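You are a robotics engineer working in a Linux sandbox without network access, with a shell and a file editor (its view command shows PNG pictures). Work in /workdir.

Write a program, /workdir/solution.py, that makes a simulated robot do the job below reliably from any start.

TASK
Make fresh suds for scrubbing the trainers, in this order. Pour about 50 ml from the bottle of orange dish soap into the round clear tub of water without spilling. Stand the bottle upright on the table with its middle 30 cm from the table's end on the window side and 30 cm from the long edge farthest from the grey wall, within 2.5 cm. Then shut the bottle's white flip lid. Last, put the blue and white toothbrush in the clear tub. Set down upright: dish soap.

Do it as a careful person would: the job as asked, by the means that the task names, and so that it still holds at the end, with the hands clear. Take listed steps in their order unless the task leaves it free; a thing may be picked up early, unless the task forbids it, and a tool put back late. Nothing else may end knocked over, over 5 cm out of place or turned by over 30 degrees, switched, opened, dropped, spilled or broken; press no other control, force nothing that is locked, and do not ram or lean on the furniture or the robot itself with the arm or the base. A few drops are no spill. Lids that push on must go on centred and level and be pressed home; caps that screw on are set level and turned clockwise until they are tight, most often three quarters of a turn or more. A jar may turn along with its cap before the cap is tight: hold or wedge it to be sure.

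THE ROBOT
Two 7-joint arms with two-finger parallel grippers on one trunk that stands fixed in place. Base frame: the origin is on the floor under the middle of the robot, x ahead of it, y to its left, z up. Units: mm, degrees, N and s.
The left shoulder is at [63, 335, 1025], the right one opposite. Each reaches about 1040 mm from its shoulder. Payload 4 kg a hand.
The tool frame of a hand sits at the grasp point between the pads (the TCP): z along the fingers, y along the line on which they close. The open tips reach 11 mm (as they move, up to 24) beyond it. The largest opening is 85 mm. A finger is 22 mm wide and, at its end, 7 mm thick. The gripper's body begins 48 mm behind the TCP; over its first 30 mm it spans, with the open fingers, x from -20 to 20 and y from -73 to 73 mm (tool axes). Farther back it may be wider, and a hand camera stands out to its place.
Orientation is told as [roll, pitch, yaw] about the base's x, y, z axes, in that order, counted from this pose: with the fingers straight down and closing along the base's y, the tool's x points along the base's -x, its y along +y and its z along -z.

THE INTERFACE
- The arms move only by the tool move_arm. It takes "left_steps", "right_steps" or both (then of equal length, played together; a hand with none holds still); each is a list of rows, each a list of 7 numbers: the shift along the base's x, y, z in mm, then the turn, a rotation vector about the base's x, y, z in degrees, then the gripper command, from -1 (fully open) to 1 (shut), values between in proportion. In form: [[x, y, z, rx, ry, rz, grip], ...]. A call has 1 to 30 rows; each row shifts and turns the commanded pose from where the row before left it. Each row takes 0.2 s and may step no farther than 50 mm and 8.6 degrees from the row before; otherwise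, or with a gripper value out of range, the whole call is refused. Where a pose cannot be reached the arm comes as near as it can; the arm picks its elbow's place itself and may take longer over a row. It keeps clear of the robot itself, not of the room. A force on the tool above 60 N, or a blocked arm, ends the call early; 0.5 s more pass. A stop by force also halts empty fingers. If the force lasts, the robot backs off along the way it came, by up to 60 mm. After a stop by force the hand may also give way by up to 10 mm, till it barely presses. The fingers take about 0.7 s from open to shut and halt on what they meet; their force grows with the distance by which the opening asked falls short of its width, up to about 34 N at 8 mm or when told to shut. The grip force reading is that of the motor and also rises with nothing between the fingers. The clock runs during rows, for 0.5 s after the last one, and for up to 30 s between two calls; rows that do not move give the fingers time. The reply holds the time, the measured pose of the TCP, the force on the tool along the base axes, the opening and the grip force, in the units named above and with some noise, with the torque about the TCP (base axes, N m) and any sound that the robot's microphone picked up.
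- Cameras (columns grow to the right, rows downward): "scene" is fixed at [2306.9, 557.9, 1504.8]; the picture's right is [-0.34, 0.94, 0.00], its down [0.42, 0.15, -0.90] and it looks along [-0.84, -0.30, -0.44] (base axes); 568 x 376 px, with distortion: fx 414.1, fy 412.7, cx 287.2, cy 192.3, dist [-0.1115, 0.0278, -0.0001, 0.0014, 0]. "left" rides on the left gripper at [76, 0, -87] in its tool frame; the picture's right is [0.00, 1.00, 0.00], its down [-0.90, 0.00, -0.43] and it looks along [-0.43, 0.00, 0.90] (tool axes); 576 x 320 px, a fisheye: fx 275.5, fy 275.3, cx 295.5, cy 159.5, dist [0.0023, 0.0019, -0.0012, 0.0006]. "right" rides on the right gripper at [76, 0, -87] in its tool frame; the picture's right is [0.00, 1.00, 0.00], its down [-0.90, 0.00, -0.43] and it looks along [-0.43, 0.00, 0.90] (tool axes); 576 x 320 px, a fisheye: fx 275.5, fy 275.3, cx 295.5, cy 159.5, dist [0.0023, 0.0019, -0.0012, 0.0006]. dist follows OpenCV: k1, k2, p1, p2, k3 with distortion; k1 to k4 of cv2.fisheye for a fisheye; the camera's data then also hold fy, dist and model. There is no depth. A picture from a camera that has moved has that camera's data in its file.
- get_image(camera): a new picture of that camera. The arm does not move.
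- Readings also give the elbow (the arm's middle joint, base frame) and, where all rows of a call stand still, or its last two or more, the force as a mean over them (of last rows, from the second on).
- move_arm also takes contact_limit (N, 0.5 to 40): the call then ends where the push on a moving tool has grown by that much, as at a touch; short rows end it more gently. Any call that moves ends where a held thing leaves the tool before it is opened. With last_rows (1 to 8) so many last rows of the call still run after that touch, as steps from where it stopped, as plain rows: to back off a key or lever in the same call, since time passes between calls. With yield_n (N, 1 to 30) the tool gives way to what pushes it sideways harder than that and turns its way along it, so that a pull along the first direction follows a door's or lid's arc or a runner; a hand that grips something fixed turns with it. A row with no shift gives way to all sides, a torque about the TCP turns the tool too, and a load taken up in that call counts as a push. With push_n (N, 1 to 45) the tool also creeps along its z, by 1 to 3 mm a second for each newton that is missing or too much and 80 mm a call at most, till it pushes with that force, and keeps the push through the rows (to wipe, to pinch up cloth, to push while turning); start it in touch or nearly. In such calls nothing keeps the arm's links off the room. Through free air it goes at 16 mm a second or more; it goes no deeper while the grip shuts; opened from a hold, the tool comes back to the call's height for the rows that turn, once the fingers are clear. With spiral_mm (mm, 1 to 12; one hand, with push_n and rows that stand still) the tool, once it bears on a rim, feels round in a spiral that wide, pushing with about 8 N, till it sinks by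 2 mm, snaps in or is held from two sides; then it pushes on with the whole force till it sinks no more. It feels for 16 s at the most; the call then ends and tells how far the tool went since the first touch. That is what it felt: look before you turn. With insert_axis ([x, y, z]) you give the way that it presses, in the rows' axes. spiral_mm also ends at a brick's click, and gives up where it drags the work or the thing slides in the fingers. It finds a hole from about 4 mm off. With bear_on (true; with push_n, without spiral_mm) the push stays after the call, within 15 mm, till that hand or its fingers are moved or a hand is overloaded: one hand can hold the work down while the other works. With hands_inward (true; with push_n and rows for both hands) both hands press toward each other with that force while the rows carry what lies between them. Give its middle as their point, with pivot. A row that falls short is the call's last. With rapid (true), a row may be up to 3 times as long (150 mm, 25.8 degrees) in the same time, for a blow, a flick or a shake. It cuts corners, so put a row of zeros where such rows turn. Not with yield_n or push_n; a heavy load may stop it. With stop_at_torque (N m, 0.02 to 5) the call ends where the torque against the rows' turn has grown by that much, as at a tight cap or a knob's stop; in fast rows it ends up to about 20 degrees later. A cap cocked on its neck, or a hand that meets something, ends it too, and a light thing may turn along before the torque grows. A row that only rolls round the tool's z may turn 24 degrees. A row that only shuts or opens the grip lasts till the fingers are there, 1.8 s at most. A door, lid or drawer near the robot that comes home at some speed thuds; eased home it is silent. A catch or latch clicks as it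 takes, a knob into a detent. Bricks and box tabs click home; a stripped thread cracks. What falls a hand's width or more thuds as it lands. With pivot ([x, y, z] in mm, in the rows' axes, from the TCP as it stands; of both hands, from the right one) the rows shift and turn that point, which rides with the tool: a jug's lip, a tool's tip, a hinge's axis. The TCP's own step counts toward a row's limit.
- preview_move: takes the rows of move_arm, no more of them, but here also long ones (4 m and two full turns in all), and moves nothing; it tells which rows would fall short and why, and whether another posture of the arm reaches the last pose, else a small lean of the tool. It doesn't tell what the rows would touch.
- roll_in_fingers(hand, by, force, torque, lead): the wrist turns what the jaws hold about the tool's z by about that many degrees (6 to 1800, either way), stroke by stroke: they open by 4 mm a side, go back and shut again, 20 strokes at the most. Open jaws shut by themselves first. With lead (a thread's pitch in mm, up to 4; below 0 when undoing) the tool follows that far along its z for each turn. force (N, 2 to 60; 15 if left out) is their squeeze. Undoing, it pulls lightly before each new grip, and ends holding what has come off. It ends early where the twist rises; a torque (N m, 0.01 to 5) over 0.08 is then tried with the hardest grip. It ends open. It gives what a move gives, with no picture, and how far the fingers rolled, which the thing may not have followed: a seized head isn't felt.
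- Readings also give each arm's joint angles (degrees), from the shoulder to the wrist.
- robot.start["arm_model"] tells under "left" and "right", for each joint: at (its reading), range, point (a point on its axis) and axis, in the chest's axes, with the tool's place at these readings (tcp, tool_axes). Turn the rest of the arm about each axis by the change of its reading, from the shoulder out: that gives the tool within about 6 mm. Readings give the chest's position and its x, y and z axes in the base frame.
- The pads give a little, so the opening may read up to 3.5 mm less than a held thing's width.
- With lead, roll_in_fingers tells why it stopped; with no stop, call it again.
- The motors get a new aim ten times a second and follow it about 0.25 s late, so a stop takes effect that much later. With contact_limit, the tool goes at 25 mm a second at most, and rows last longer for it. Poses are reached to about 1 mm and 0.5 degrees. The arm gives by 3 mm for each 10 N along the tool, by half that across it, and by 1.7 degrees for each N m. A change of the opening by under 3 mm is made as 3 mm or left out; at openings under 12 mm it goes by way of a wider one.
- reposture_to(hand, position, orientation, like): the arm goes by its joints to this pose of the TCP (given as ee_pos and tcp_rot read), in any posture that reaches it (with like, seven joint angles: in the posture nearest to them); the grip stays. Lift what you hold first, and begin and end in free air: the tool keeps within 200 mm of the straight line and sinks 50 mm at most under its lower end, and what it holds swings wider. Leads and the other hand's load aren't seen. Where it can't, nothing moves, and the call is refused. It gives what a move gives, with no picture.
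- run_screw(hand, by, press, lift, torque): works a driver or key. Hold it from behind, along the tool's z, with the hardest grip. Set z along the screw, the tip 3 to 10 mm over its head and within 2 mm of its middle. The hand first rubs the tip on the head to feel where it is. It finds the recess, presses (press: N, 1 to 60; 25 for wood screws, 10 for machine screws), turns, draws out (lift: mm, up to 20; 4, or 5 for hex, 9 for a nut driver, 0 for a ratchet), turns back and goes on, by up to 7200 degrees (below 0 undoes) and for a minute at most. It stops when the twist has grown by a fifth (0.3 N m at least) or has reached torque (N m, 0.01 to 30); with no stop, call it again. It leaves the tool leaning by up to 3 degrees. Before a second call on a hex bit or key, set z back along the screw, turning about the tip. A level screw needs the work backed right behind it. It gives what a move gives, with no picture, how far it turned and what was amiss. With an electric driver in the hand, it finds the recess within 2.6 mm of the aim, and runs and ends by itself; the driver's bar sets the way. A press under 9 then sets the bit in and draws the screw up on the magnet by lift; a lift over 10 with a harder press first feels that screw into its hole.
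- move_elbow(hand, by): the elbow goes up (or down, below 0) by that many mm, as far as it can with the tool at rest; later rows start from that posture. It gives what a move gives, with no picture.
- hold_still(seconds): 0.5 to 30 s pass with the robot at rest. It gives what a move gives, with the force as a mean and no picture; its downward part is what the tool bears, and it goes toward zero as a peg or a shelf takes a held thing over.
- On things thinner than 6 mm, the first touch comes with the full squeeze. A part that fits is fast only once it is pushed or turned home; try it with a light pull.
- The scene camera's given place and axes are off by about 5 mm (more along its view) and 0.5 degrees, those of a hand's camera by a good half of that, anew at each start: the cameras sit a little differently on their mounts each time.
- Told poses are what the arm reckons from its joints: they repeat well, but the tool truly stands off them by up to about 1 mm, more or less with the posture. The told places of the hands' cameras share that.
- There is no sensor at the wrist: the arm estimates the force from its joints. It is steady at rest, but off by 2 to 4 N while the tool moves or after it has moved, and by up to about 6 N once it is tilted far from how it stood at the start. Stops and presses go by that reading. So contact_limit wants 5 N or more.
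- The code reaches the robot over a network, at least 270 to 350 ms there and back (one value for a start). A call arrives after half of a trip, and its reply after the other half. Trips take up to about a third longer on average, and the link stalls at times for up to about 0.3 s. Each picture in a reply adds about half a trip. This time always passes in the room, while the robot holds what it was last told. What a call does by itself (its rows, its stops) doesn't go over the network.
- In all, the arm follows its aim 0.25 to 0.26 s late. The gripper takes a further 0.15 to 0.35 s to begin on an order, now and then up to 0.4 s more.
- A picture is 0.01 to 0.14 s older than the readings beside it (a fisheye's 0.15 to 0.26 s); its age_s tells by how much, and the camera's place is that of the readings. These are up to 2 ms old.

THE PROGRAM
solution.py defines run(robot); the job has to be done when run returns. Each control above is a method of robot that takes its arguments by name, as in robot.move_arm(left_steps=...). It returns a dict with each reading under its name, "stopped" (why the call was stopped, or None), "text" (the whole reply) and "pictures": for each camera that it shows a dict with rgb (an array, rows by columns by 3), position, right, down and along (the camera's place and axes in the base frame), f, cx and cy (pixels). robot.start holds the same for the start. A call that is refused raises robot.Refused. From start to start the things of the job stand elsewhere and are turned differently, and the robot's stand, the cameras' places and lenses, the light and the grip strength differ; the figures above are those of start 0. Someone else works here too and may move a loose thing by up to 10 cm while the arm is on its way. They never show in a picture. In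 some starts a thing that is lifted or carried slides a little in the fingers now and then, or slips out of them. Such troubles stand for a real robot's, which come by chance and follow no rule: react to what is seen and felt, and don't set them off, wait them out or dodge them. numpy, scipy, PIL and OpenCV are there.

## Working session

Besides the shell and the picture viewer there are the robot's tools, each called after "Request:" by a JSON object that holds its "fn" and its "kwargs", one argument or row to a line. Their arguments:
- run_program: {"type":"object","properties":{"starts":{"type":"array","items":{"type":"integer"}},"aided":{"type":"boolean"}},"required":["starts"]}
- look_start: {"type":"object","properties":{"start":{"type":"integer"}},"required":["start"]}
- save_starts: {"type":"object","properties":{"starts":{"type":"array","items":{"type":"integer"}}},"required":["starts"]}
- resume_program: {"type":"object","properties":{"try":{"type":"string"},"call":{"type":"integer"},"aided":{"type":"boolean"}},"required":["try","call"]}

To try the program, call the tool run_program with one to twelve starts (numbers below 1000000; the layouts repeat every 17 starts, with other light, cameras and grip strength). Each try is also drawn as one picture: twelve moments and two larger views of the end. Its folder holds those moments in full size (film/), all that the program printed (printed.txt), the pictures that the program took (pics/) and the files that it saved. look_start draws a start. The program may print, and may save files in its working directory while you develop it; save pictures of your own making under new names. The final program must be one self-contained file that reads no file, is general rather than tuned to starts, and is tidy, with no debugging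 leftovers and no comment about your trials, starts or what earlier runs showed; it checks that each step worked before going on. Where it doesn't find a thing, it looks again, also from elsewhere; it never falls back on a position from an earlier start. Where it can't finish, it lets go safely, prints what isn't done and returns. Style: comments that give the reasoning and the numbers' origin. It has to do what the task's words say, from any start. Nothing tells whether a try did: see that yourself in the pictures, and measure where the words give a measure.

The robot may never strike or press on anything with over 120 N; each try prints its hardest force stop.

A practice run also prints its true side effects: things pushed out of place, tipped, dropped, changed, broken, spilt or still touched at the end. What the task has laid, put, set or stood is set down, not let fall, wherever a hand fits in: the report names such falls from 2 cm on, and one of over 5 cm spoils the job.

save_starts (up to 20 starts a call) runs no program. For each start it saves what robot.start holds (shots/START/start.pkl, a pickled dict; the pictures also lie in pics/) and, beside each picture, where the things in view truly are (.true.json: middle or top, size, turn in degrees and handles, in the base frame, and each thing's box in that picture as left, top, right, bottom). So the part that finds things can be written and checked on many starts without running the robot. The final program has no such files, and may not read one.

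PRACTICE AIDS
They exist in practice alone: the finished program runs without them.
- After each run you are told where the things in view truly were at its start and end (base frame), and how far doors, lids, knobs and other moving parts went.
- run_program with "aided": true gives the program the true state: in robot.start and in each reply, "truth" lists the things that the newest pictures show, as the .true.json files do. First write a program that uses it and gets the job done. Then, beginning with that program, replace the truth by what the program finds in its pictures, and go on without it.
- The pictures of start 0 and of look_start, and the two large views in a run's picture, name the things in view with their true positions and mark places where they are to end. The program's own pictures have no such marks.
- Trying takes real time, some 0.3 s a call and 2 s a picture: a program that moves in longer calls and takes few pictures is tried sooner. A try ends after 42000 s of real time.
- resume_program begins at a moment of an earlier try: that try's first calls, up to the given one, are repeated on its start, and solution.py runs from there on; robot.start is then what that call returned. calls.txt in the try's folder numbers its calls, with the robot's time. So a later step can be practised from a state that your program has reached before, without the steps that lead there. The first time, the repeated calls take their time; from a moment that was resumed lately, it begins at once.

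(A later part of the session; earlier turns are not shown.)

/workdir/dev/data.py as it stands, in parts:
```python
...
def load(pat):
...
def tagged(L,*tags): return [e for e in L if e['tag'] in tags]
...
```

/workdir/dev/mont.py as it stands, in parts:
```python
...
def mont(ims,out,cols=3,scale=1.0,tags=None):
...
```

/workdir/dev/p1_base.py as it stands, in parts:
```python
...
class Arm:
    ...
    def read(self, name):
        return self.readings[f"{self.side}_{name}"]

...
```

```bash
cd /workdir; cat dev/p2_see.py; cat dev/c1.py; cat dev/tail_spy.py; cat dev/data.py; cat dev/env.py; cat dev/d.sh; cat dev/mont.py
```

```text
# ------------------------------------------------------------------ seeing

class View:
    """A picture from a hand's fisheye camera, and the way from points to its pixels."""

    def __init__(self, picture):
        self.eye = np.array(picture["position"], float)
        self.axes = np.array([picture["right"], picture["down"], picture["along"]], float)
        self.focal = np.array([picture["f"], picture["fy"]])
        self.centre = np.array([picture["cx"], picture["cy"]])
        self.bend = [*picture["dist"][::-1], 1.0]
        # Logarithms turn shade and exposure into offsets, and a hue into a difference.
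        self.rgb = cv2.GaussianBlur(np.asarray(picture["rgb"], np.float32), (0, 0), 0.6)
        red, green, blue = np.log(self.rgb + 8).transpose(2, 0, 1)
        self.light = (red + green + blue) / 3
        self.warm = red - blue
        self.green = green - (red + blue) / 2

    def pixels(self, points):
        seen = (np.asarray(points) - self.eye) @ self.axes.T
        aside = np.hypot(seen[..., 0], seen[..., 1]) + 1e-9
        angle = np.arctan2(aside, seen[..., 2])
        scale = angle * np.polyval(self.bend, angle ** 2) / aside
        return self.centre + self.focal * seen[..., :2] * scale[..., None]

    def sample(self, image, pixels):
        """An image's values at pixels; NaN outside the picture."""
        flat = np.reshape(pixels, (-1, 2))
        values = map_coordinates(image, flat.T[::-1], order=1, cval=np.nan)
        return values.reshape(np.shape(pixels)[:-1])

    def at(self, image, points):
        return self.sample(image, self.pixels(points))
class View:
    def __init__(s,p): s.p=p
GRIP_DIP=10.
def grip_pose(at,heading,height,deep=-2):
    R=pointing(heading,GRIP_DIP); return Pose(np.array(at)+UP*height+deep*toward(heading),R)
def pour_axes(ph,tilt,beta):
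    a=toward(ph)*sin(tilt)+UP*cos(tilt); dn=toward(ph)*cos(tilt)-UP*sin(tilt); n=toward(ph+90)*cos(beta)+dn*sin(beta)
    return a,tool_axes(a*cos(GRIP_DIP)+n*sin(GRIP_DIP),n*cos(GRIP_DIP)-a*sin(GRIP_DIP))
def tru(n): return SPY.truth[n]
def twist(p): return wrap(heading_of(p.axes[:,0])-heading_of(backed(p,WRIST).at-SHOULDERS['left']))
def run(robot):
    rd=dict(robot.start); L=Arm(robot,'left',rd); R=Arm(robot,'right',rd)
    def pic(a,t): TAG[0]=t; a.look()
    def tb(n='dish soap bottle'): say('   T',{k:v for k,v in tru(n).items() if k in('name','centre','yaw','tilt','now','foot_top_z')})
    tub=above(tru('clear water tub')['centre']); off=tub-above((703,249)); spr=above(tru('clear water sprayer')['centre'])
    posts=[(*(spr[:2]+d),r,h) for d,r,h in(((1,-8),34,160),((7,-36),14,235),((0,0),18,235),((-7,37),14,235))]
    R.camera_forward(); R.move(looking((680,-250,1270),(680,-250,0),toward(0))); pic(R,'surveyR')
    e=above((492+110,-500+200),500)+off; R.move(looking(e,e-UP,toward(0))); pic(R,'corner')
    R.move(looking((620,-80,1270),(660,-80,720),toward(0))); pic(R,'surveyR2')
    L.camera_forward(); SL=looking((560,280,1230),(620,280,720),toward(0)); L.move(SL); pic(L,'surveyL')
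    L.move(looking((560,420,1230),(620,380,720),toward(0))); pic(L,'surveyL2')
    HO=above((480,0),285)
    L.reposture(Pose(HO+[0,200,130],pointing(-70,10)),[0,30,0,110,90,-75,-40])
    R.reposture(Pose(np.array([700.,-200,1130]),pointing(30,10)),[0,50,0,100,0,-60,0])
    for attempt in range(3):
        t=tru('dish soap bottle'); b=above(t['centre']); want=(t['yaw']+180+60)%180-60
        h=next(h for h in np.arange(want,-1,-2.) if in_reach('right',grip_pose(b,h,150),True) and in_reach('right',backed(grip_pose(b,h,150),85)))
        say('bottle',b,want,h); o=want-h
        hl=min(h,60); R.move(looking(b-200*toward(hl)+UP*400,b+UP*110)); pic(R,'bottlelook')
        if apart(tru('dish soap bottle')['centre'],b)>3: say('MOVED'); continue
        g=grip_pose(b,h,150,39.5-math.hypot(42*cos(o),27*sin(o))); R.move(shifted(backed(g,90),UP*10)); pic(R,'pre')
        if apart(tru('dish soap bottle')['centre'],b)>3: say('MOVED'); continue
        R.move(backed(g,45),speed=80); pic(R,'half')
        if apart(tru('dish soap bottle')['centre'],b)>3: say('MOVED'); R.move(backed(g,90)); continue
        R.move(g,speed=60); pic(R,'at')
        R.grip(SHUT); break
    deep=39.5-math.hypot(42*cos(o),27*sin(o))
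    R.move(shifted(R.pose,UP*20),speed=60); pic(R,'lifted'); tb()
    front=95.
    R.move(shifted(R.pose,UP*80),grip_pose(b+UP*285,min(h,60),150,deep),grip_pose(HO,front-o,150,deep)); pic(L,'offered0'); tb()
    gl=grip_pose(HO,front-180,100); L.move(backed(gl,100)); pic(L,'offered'); tb()
    L.move(gl,speed=80); L.grip(SHUT); pic(L,'both'); tb(); R.grip(OPEN); R.move(backed(R.pose,90),speed=100); pic(R,'given'); tb()
    def level_pose(z): e=HO-230*toward(front)+UP*z; return looking(e,e+toward(front)*cos(15)-UP*sin(15))
    LV=level_pose(75); R.move(LV); pic(R,'level'); tb()
    ph=-120; st=above(tub,285)-154*toward(ph); S=grip_pose(st,ph+90,100); say('station',in_reach('left',S,True))
    L.move(S)
    W=looking(tub-300*toward(65)+UP*450,tub+UP*200); R.move(shifted(LV,UP*100),W); pic(R,'watch'); tb()
    R.move(shifted(LV,UP*100),LV); L.move(gl); pic(R,'level2'); tb()
    gr=grip_pose(HO,front,150); R.move(backed(gr,90)); R.move(gr,speed=80); R.grip(SHUT); L.grip(OPEN); L.move(backed(L.pose,100),speed=100); pic(L,'back'); tb()
    goal=above((792,-200))+off; hg=next(h for h in range(45,-1,-3) if in_reach('right',grip_pose(goal,h,150),True) and in_reach('right',grip_pose(goal+UP*285,h,150),True)); G=grip_pose(goal,hg,150)
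    R.move(shifted(G,UP*285),shifted(G,UP*40)); R.feel(-UP*60,6); R.grip(OPEN); R.move(shifted(backed(R.pose,100),UP*15)); pic(R,'set'); tb()
    LK=looking(goal-200*toward(hg)+UP*330,goal+UP*170); R.move(LK); pic(R,'lidopen'); R.grip(SHUT)
    t=tru('dish soap bottle'); b=above(t['centre']); hd=(t['yaw']+180+60)%180-60; f=toward(hd); A=pointing(hd,20); say('set',b-goal,hd,t['tilt'])
    def tip(u,v): return Pose(b+f*(u-HINGE_OUT)+UP*(HINGE_UP+v)-24*A[:,2]+11*A[:,0],A)
    R.move(tip(-35,28)); R.move(tip(28,24),speed=30)
    for F in(15,25,35,40):
        R.feel(-UP*22,F,step=1.5); txt=rd['text']; say(F,rd.get('heard'))
        if 'click' in txt.lower(): break
    R.move(shifted(R.pose,UP*25),speed=30); R.move(LK); R.grip(OPEN); pic(R,'lidshut'); tb('dish soap flip lid'); tb()
    R.move(shifted(R.pose,UP*130))
    # empty-handed rehearsal of the pour
    def pp(tilt,beta=10,z=165):
        a,X=pour_axes(ph,tilt,beta); return Pose(tub+UP*z-5*toward(ph)-a*(SPOUT-100),X)
    say('pour',clearance(hand_balls('left',pp(95)),posts),in_reach('left',pp(95),True),hand_balls('left',pp(95))[:,2].min())
    L.move(S); L.move(pp(85)); L.move(pp(100)); L.move(S)
    # brush
    L.reposture(SL,[20,10,20,95,0,55,0]); pic(L,'surveyL')
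    for attempt in range(3):
        t=tru('blue toothbrush'); c=np.array(t['centre']); al=toward(t['yaw']); head=c+92*al
        L.move(looking(above(c,330)+[-30,0,0],c,toward(0))); pic(L,'brush330')
        if apart(tru('blue toothbrush')['centre'],c)>3: say('MOVED'); continue
        best=None
        for flip in(1,-1):
          for lean in(0,12,-12,24,-24):
            z=-UP*cos(lean)+al*sin(lean); X=tool_axes(flip*(al*cos(lean)+UP*sin(lean)),z); pt=head-150*al
            pick=Pose(above(pt,2+11*abs(sin(lean)))-23.5*z,X)
            if not in_reach('left',pick) or abs(twist(pick))>135: continue
            cp=min(clearance(hand_balls('left',shifted(pick,UP*u)),posts) for u in(0,100,200))
            for hd in range(60,211,15):
              for roll in(0,15,-15,30,-30):
                hp=tub-44*toward(hd)+UP*12; rim=tub+68*toward(hd)+UP*68; a2=unit(hp-rim)
                B1=tool_axes(al,UP); B2=rotation(a2,roll)@tool_axes(a2,unit(UP-a2*a2[2])); T=B2@B1.T
                put=Pose(hp+T@(pick.at-head),T@X)
                if not in_reach('left',put) or not in_reach('left',backed(put,80)) or abs(twist(put))>135 or abs(twist(put)-twist(pick))>160: continue
                cc=min(cp,min(clearance(hand_balls('left',shifted(put,UP*u)),posts) for u in(0,100,200)))
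                cost=abs(lean)+abs(roll)*.7+abs(hd-120)*.1+3*max(0,40-cc)+abs(twist(pick))*.05
                if best is None or cost<best[0]: best=(cost,flip,lean,hd,roll,cc,pick,put)
        say('brush plan',best[:6]); pick,put=best[6:]
        L.jaws=0.0; L.move(Pose(above(pick.at,290),pick.axes)); L.move(backed(pick,90)); pic(L,'brushpre')
        if apart(tru('blue toothbrush')['centre'],c)>3: say('MOVED'); L.move(Pose(above(pick.at,290),pick.axes)); continue
        try:
            L.move(backed(pick,15)); L.move(pick,speed=40); L.grip(SHUT); pic(L,'brushshut'); tb('blue toothbrush'); L.move(shifted(pick,UP*12),speed=40); pic(L,'brushlift'); tb('blue toothbrush')
            L.move(shifted(pick,UP*110),speed=80); pic(L,'brushlift2'); tb('blue toothbrush')
            L.move(Pose(above(pick.at,290),pick.axes),Pose(above(put.at,290),put.axes)); pic(L,'overtub'); tb('blue toothbrush')
            L.move(shifted(put,UP*25)); L.move(put,speed=40); pic(L,'put'); tb('blue toothbrush'); L.grip(0.2); L.move(backed(put,80),speed=100); pic(L,'let'); tb('blue toothbrush')
            break
        except Trouble as e:
            say('TROUBLE',e); L.jaws=OPEN; L.move(Pose(above(L.pose.at,290),L.pose.axes)); L.move(SL); pic(L,'lost'); tb('blue toothbrush')
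    L.jaws=OPEN; L.move(Pose(above(put.at,330),put.axes)); L.move(looking(above(tub,380)+[-120,50,0],above(tub,40),toward(0))); pic(L,'tubend'); tb('blue toothbrush')


# ---- DEV ONLY
import pickle as _pk
def say(*a):
    with open('dbg.txt','a') as f: print(*a,file=f)
TAG=['']
class Spy:
    def __init__(s,robot):
        s.r=robot; s.start=robot.start; s.Refused=robot.Refused; s.log=[]; s.t0=time.time(); s.last=robot.start; s.truth={}; s.n=0
        s.note(robot.start)
        for c,p in robot.start['pictures'].items(): s.log.append(dict(tag='start',cam=c,pic=p,truth=robot.start.get('truth'),state=s.state()))
    def state(s): return {k:v for k,v in s.last.items() if k not in('pictures','text','arm_model','truth')}
    def note(s,r):
        t=r.get('truth') or []
        for x in (t['things'] if isinstance(t,dict) else t): s.truth[x['name']]=x
    def __getattr__(s,name):
        def f(**k):
            import inspect
            who='/'.join(x.function for x in reversed(inspect.stack(0)[2:7]) if x.function not in('run','<module>','call','play','<lambda>','_run'))
            try: r=getattr(s.r,name)(**k)
            except s.Refused as e: say('REFUSED',name,e); raise
            s.n+=1; s.note(r)
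            if 'left_ee_pos' in r: s.last=r
            if name=='get_image':
                s.log.append(dict(tag=TAG[0] or who,cam=k['camera'],pic=r['pictures'][k['camera']],truth=r.get('truth'),state=s.state())); TAG[0]=''
                say(f"#{s.n} [{time.time()-s.t0:.0f}] PIC {len(s.log)-1} {k['camera']} {s.log[-1]['tag']}")
            else:
                h='left' if 'left_steps' in k or k.get('hand')=='left' else 'right'
                extra=[l for l in r['text'].splitlines() if any(w in l.lower() for w in('sound','click','thud','short','hear'))]
                say(f"#{s.n} [{time.time()-s.t0:.0f}] t={r.get('time')} {who} {name if name!='move_arm' else len(k[h+'_steps'])} {h} p={r.get(h+'_ee_pos')} F={r.get(h+'_force')} {r.get(h+'_mean force') or ''} w={r.get(h+'_width')} q={np.round(r.get(h+'_joint angles',[])).astype(int).tolist()} el={np.round(r.get(h+'_elbow',[])).astype(int).tolist()} {r['stopped'] or ''} {extra or ''}")
            return r
        return f
    def save(s): _pk.dump(s.log,open('log.pkl','wb'))
_run=run
def run(robot):
    global SPY
    SPY=Spy(robot)
    try: _run(SPY)
    except Exception:
        import traceback; say(traceback.format_exc()); print(traceback.format_exc()[-600:])
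    finally: SPY.save()
import pickle,glob,json,sys,numpy as np,cv2
sys.path.insert(0,'dev')
from mont import mont
def things(t):
    t=t or []
    return {x['name']:x for x in (t['things'] if isinstance(t,dict) else t)}
def load(pat):
    out={}
    for d in sorted(glob.glob('runs/'+pat)):
        try: L=pickle.load(open(d+'/log.pkl','rb'))
        except Exception: continue
        T={}
        for e in L:
            T={**T,**things(e['truth'])}; e['T']=T
        out[d[5:]]=L
    return out
def tagged(L,*tags): return [e for e in L if e['tag'] in tags]
def offset(L):
    for e in L:
        if 'clear water tub' in e['T']: return np.array(e['T']['clear water tub']['centre'][:2])-[703,249]
def shots():
    out={}
    for s in [0,1,2,3,4,5,6,8,9,10,11,12,13,14,15,16]:
        T={}
        for f in glob.glob(f'shots/{s}/pics/*.true.json'): T.update(things(json.load(open(f))))
        out[s]=(pickle.load(open(f'shots/{s}/start.pkl','rb'))['pictures'],T)
    return out
import sys; sys.path.insert(0,'dev')
from data import *
exec(open('dev/p1_base.py').read()+open('dev/p2_see.py').read())
np.set_printoptions(precision=2,suppress=True,linewidth=200)
#!/bin/sh
# usage: d.sh RUN grep-from-pattern nlines
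sed "s/_run_code\///; s/ F=/ F/; s/, /,/g; s/the force on the tool changed.*/CONTACT/; s/; the commanded pose.*//; s/'name': //; s/stopped in row/ST/; s/ el=\[[^]]*\]//" runs/$1/dbg.txt | sed -n "/$2/,\$p" | cut -c1-170 | head -${3:-30}
import pickle,sys,cv2,numpy as np
def mont(ims,out,cols=3,scale=1.0,tags=None):
    o=[]
    for i,im in enumerate(ims):
        im=cv2.resize(np.ascontiguousarray(im[...,::-1]),None,fx=scale,fy=scale,interpolation=cv2.INTER_CUBIC)
        if tags: cv2.putText(im,str(tags[i]),(5,18),0,0.55,(0,0,255),2)
        o.append(im)
    H=max(i.shape[0] for i in o); W=max(i.shape[1] for i in o)
    o=[cv2.copyMakeBorder(i,0,H-i.shape[0],0,W-i.shape[1],cv2.BORDER_CONSTANT) for i in o]
    while len(o)%cols: o.append(np.zeros_like(o[0]))
    cv2.imwrite(out,np.vstack([np.hstack(o[k:k+cols]) for k in range(0,len(o),cols)]))
if __name__=='__main__':
    L=pickle.load(open(sys.argv[1]+'/log.pkl','rb'))
    sel=eval(sys.argv[2]) if len(sys.argv)>2 and sys.argv[2]!='all' else range(len(L))
    mont([L[i]['pic']['rgb'] for i in sel],'dev/m.jpg',int(sys.argv[3]) if len(sys.argv)>3 else 3,float(sys.argv[4]) if len(sys.argv)>4 else 1,[f"{i} {L[i]['tag']}" for i in sel])
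```

```bash
cd /workdir; cat > dev/t1.py <<'E'
exec(open('dev/env.py').read())
D=load('01[01]*')
for k,L in D.items():
    print(k,[(i,e['tag']) for i,e in enumerate(L)])
ims=[];tags=[]
for k,L in D.items():
    for t in('surveyR','corner','surveyR2'):
        e=tagged(L,t)
        if e: ims.append(e[0]['pic']['rgb']); tags.append(k+t)
mont(ims[:18],'dev/m.jpg',3,1,tags)
print(D['011_start0'][-1]['T'].keys())
for k,v in D['011_start0'][3]['T'].items(): print(v)
E
python3 dev/t1.py | cut -c1-600
```

```text
010_start3 [(0, 'start'), (1, 'start'), (2, 'start'), (3, 'surveyR'), (4, 'corner'), (5, 'surveyR2'), (6, 'surveyL'), (7, 'surveyL2'), (8, 'bottlelook'), (9, 'pre'), (10, 'half'), (11, 'at'), (12, 'lifted'), (13, 'offered0'), (14, 'offered'), (15, 'both'), (16, 'given'), (17, 'level'), (18, 'watch'), (19, 'level2'), (20, 'back'), (21, 'set'), (22, 'lidopen'), (23, 'lid0'), (24, 'lid1'), (25, 'press8'), (26, 'press12'), (27, 'press15'), (28, 'lidshut'), (29, 'lidshut2'), (30, 'surveyL'), (31, 'brush330'), (32, 'brushpre'), (33, 'brushat')]
011_start0 [(0, 'start'), (1, 'start'), (2, 'start'), (3, 'surveyR'), (4, 'corner'), (5, 'surveyR2'), (6, 'surveyL'), (7, 'surveyL2'), (8, 'bottlelook'), (9, 'pre'), (10, 'half'), (11, 'at'), (12, 'lifted'), (13, 'offered0'), (14, 'offered'), (15, 'both'), (16, 'given'), (17, 'level'), (18, 'watch'), (19, 'level2'), (20, 'back'), (21, 'set'), (22, 'lidopen')]
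011_start1 [(0, 'start'), (1, 'start'), (2, 'start'), (3, 'surveyR'), (4, 'corner'), (5, 'surveyR2'), (6, 'surveyL'), (7, 'surveyL2'), (8, 'bottlelook'), (9, 'pre'), (10, 'half'), (11, 'at'), (12, 'lifted'), (13, 'offered0'), (14, 'offered'), (15, 'both'), (16, 'given'), (17, 'level'), (18, 'watch'), (19, 'level2'), (20, 'back'), (21, 'set'), (22, 'lidopen')]
011_start14 [(0, 'start'), (1, 'start'), (2, 'start'), (3, 'surveyR'), (4, 'corner'), (5, 'surveyR2'), (6, 'surveyL'), (7, 'surveyL2'), (8, 'bottlelook'), (9, 'pre'), (10, 'half'), (11, 'at'), (12, 'lifted'), (13, 'offered0'), (14, 'offered'), (15, 'both'), (16, 'given'), (17, 'level'), (18, 'watch'), (19, 'level2'), (20, 'back'), (21, 'set'), (22, 'lidopen'), (23, 'lidshut'), (24, 'surveyL'), (25, 'brush330'), (26, 'brushpre'), (27, 'brushshut'), (28, 'brushlift'), (29, 'brushlift2'), (30, 'lost'), (31, 'brush330'), (32, 'brushpre'), (33, 'brushshut'), (34, 'brushlift'), (35, 'brushlift2'), (
011_start2 [(0, 'start'), (1, 'start'), (2, 'start'), (3, 'surveyR'), (4, 'corner'), (5, 'surveyR2'), (6, 'surveyL'), (7, 'surveyL2'), (8, 'bottlelook'), (9, 'pre'), (10, 'half'), (11, 'at'), (12, 'lifted'), (13, 'offered0'), (14, 'offered'), (15, 'both'), (16, 'given'), (17, 'level'), (18, 'watch'), (19, 'level2'), (20, 'back'), (21, 'set'), (22, 'lidopen'), (23, 'lidshut'), (24, 'surveyL'), (25, 'brush330'), (26, 'brushpre'), (27, 'brushshut'), (28, 'brushlift'), (29, 'brushlift2'), (30, 'lost'), (31, 'brush330'), (32, 'brushpre'), (33, 'brushshut'), (34, 'brushlift'), (35, 'brushlift2'), (3
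011_start4 [(0, 'start'), (1, 'start'), (2, 'start'), (3, 'surveyR'), (4, 'corner'), (5, 'surveyR2'), (6, 'surveyL'), (7, 'surveyL2'), (8, 'bottlelook'), (9, 'pre'), (10, 'half'), (11, 'at'), (12, 'lifted'), (13, 'offered0'), (14, 'offered'), (15, 'both'), (16, 'given'), (17, 'level'), (18, 'watch'), (19, 'level2'), (20, 'back'), (21, 'set'), (22, 'lidopen')]
011_start9 [(0, 'start'), (1, 'start'), (2, 'start'), (3, 'surveyR'), (4, 'corner'), (5, 'surveyR2'), (6, 'surveyL'), (7, 'surveyL2'), (8, 'bottlelook'), (9, 'pre'), (10, 'half'), (11, 'at'), (12, 'lifted'), (13, 'offered0'), (14, 'offered'), (15, 'both'), (16, 'given'), (17, 'level'), (18, 'watch'), (19, 'level2'), (20, 'back'), (21, 'set'), (22, 'lidopen')]
dict_keys(['dish soap bottle', 'clear water tub', 'shoe washing table', 'dish soap flip lid', 'blue toothbrush', 'water sprayer trigger', 'red brush pot', 'green brush pot', 'clear water sprayer', 'beige shoelace', 'yellow soap tub', 'long shoe brush', 'white right trainer', 'white right trainer tongue'])
{'name': 'dish soap bottle', 'centre': [612.0, -36.0, 843.0], 'size': [84.0, 54.0, 247.0], 'yaw': -72.0, 'tilt': 0, 'foot_top_z': [720.0, 967.0]}
{'name': 'clear water tub', 'centre': [703.0, 249.0, 748.0], 'size': [140.0, 136.0, 57.0], 'yaw': -180.0, 'tilt': 0, 'foot_top_z': [720.0, 777.0]}
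{'name': 'shoe washing table', 'top': [997.0, -15.0, 720.0], 'size': [990.0, 950.0], 'yaw': -180.0}
{'name': 'dish soap flip lid', 'centre': [619.0, -57.0, 987.0], 'handles': [[619.0, -59.0, 1005.0]], 'moves': 'turns', 'axis': [0.95, 0.31, 0.0], 'pivot': [618.0, -54.0, 968.0], 'now': 88.0, 'shut_open': [0.0, 150.0]}
{'name': 'blue toothbrush', 'centre': [575.0, 210.0, 728.0], 'size': [184.0, 14.0, 16.0], 'yaw': -52.0, 'tilt': 0, 'foot_top_z': [720.0, 737.0]}
{'name': 'water sprayer trigger', 'centre': [569.0, 148.0, 908.0], 'handles': [[568.0, 156.0, 898.0]], 'moves': 'turns', 'axis': [-0.98, -0.17, 0.0], 'pivot': [572.0, 133.0, 932.0], 'now': -0.0, 'shut_open': [0.0, 24.0]}
{'name': 'red brush pot', 'centre': [532.0, -168.0, 763.0], 'size': [94.0, 92.0, 85.0], 'yaw': -180.0, 'tilt': 0, 'foot_top_z': [720.0, 805.0]}
{'name': 'green brush pot', 'centre': [632.0, -150.0, 763.0], 'size': [94.0, 92.0, 85.0], 'yaw': -180.0, 'tilt': 0, 'foot_top_z': [720.0, 805.0]}
{'name': 'clear water sprayer', 'centre': [576.0, 108.0, 837.0], 'size': [98.0, 67.0, 233.0], 'yaw': -80.0, 'tilt': 0, 'foot_top_z': [720.0, 953.0]}
```

View /workdir/dev/m.jpg

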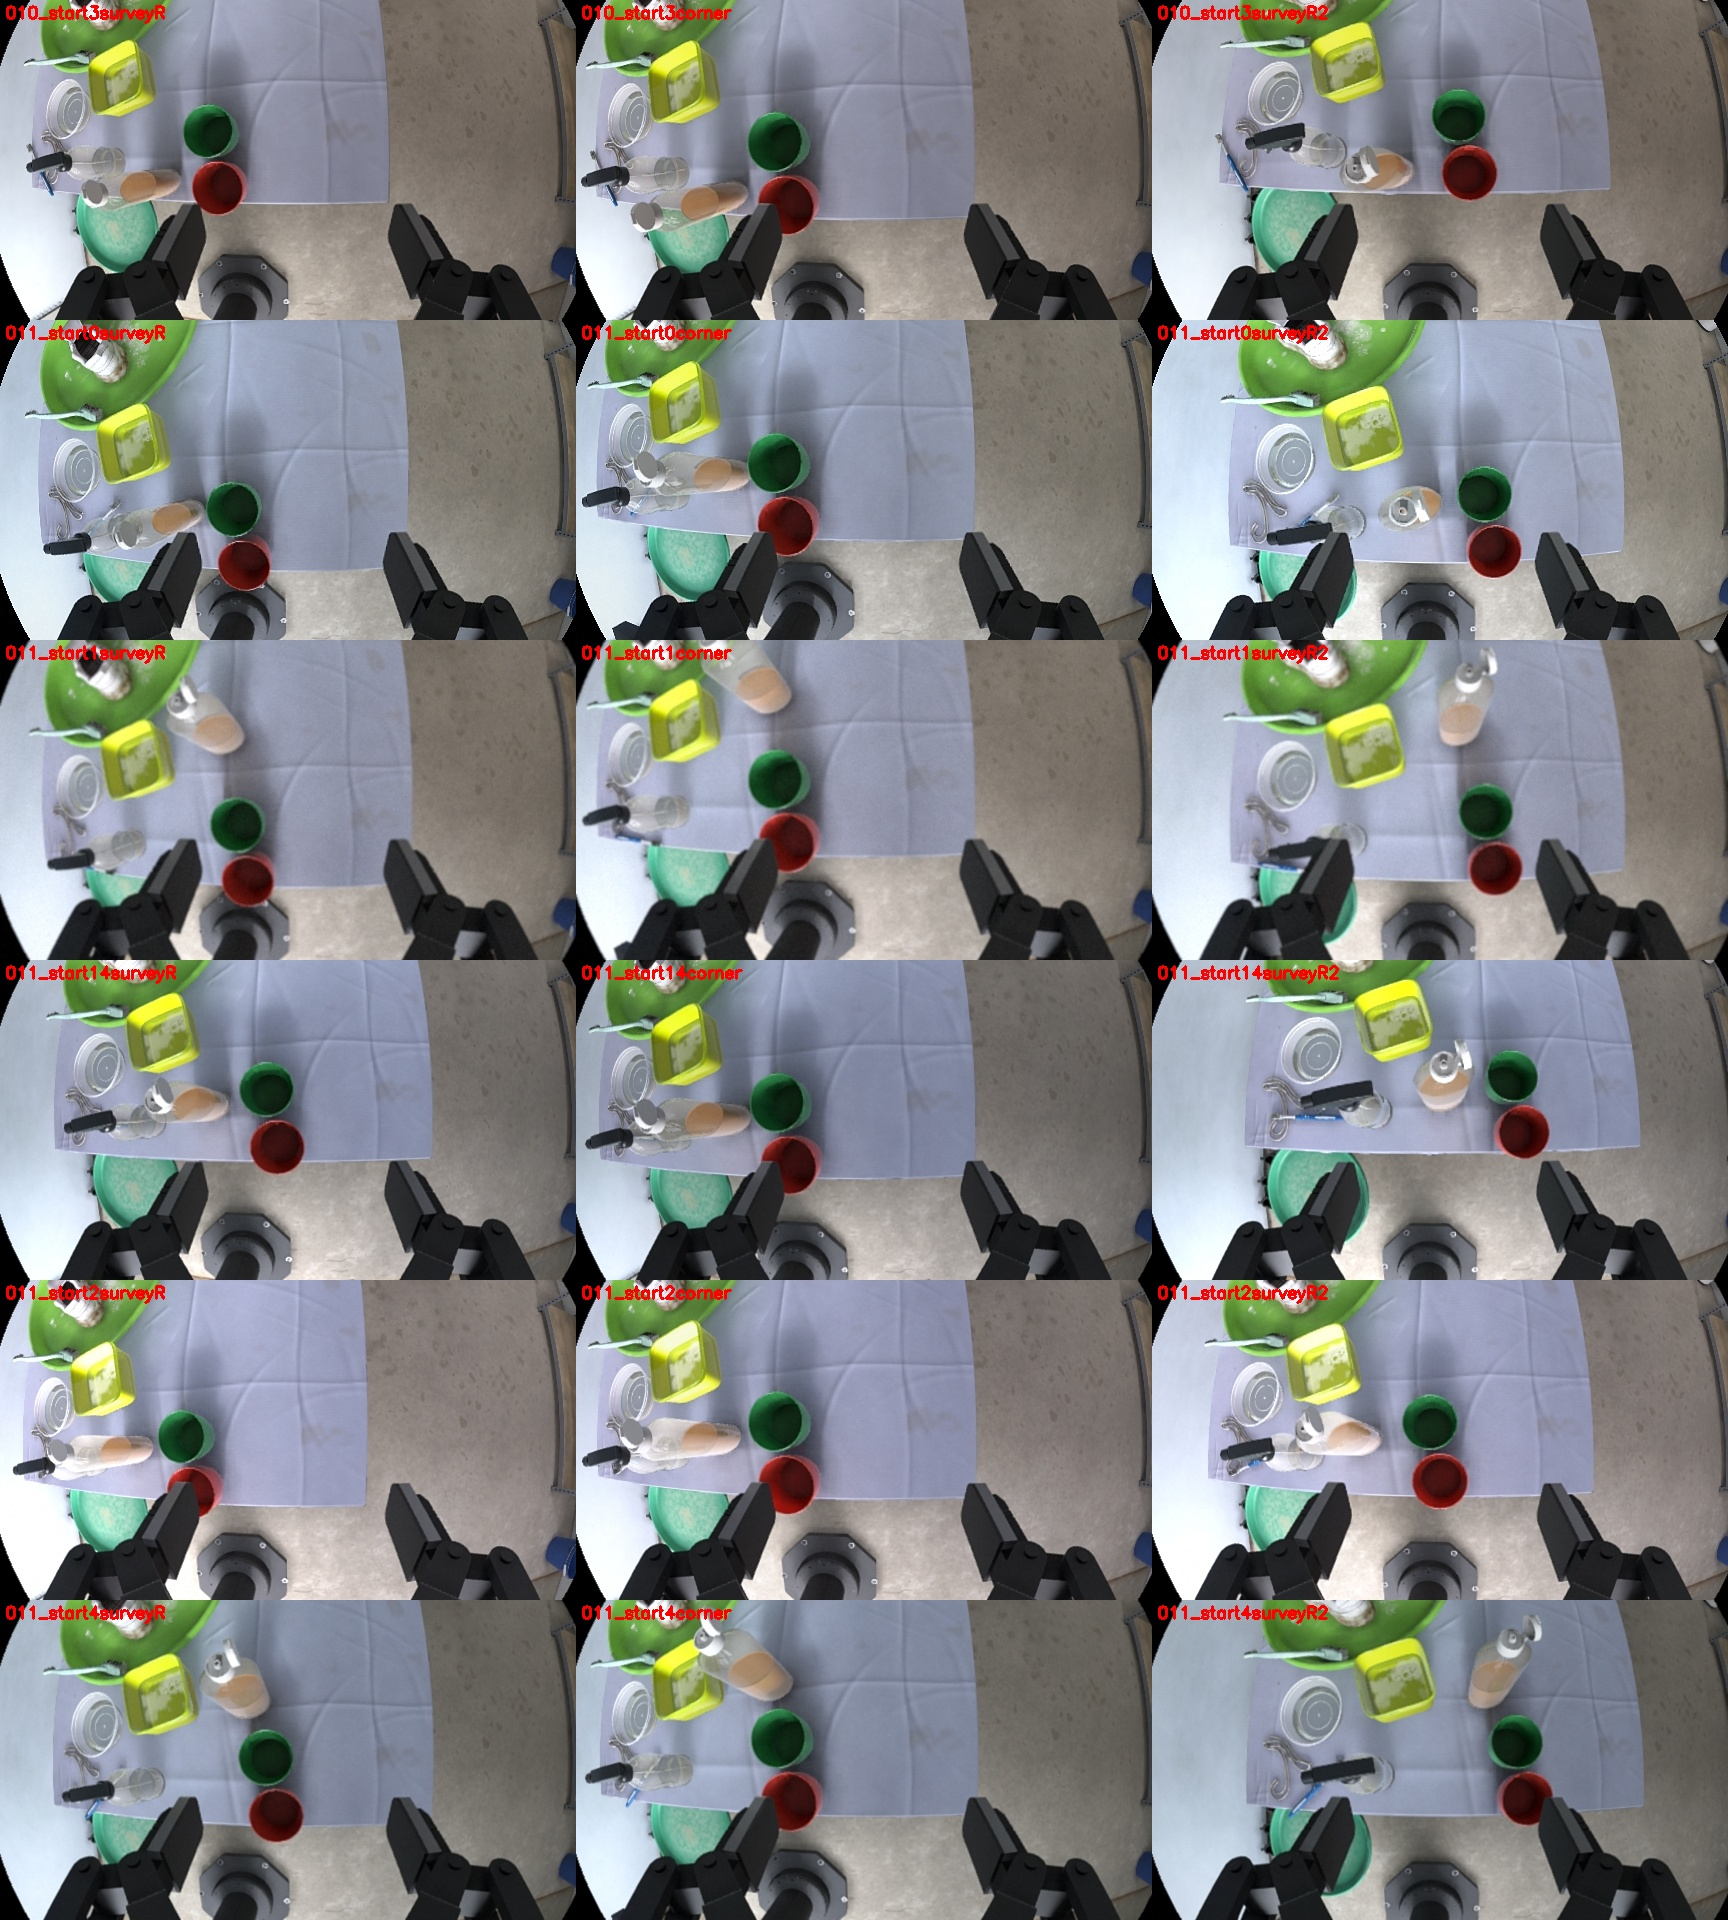

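```bash
cd /workdir; cat > dev/t1.py <<'E'
exec(open('dev/env.py').read())
D=load('01[01]*')
ims=[];tags=[]
for k,L in D.items():
    for t in eval(sys.argv[1]):
        e=tagged(L,t)
        if e: ims.append(e[0]['pic']['rgb']); tags.append(k[4:]+t)
mont(ims[:int(sys.argv[3])],'dev/m.jpg',int(sys.argv[2]),1,tags)
E
python3 dev/t1.py "('bottlelook','pre','half')" 3 18
```

```text
(no output)
```

View /workdir/dev/m.jpg

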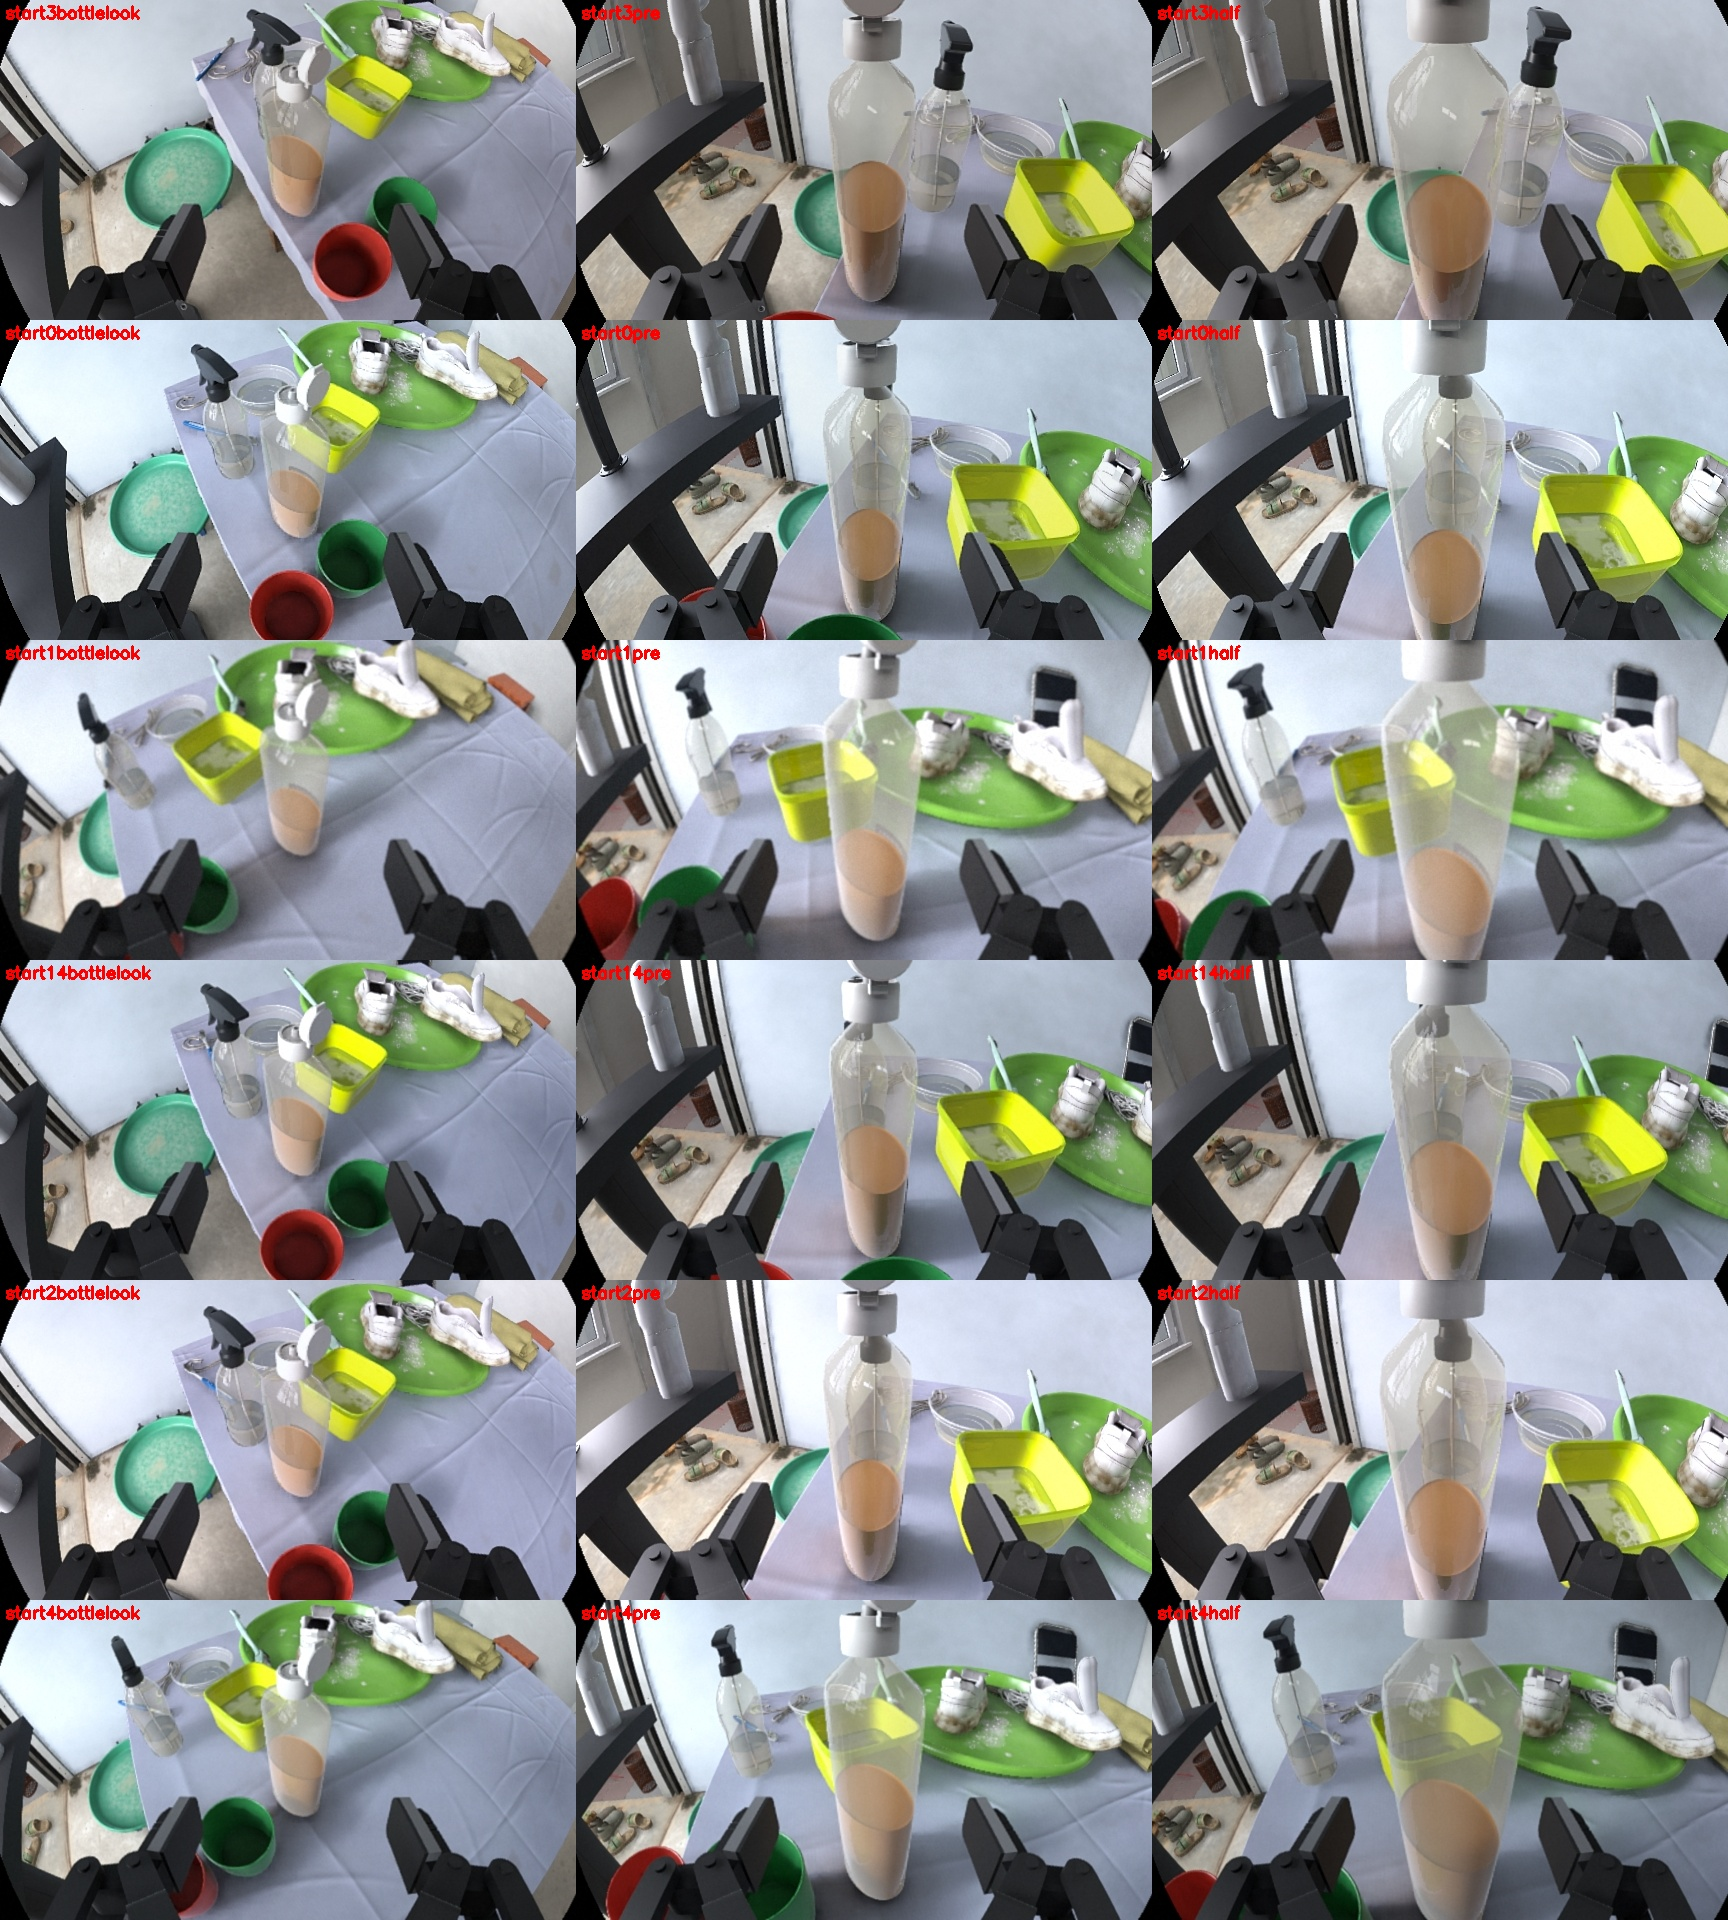

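```bash
cd /workdir; python3 dev/t1.py "('offered','level','level2')" 3 18
```

```text
(no output)
```

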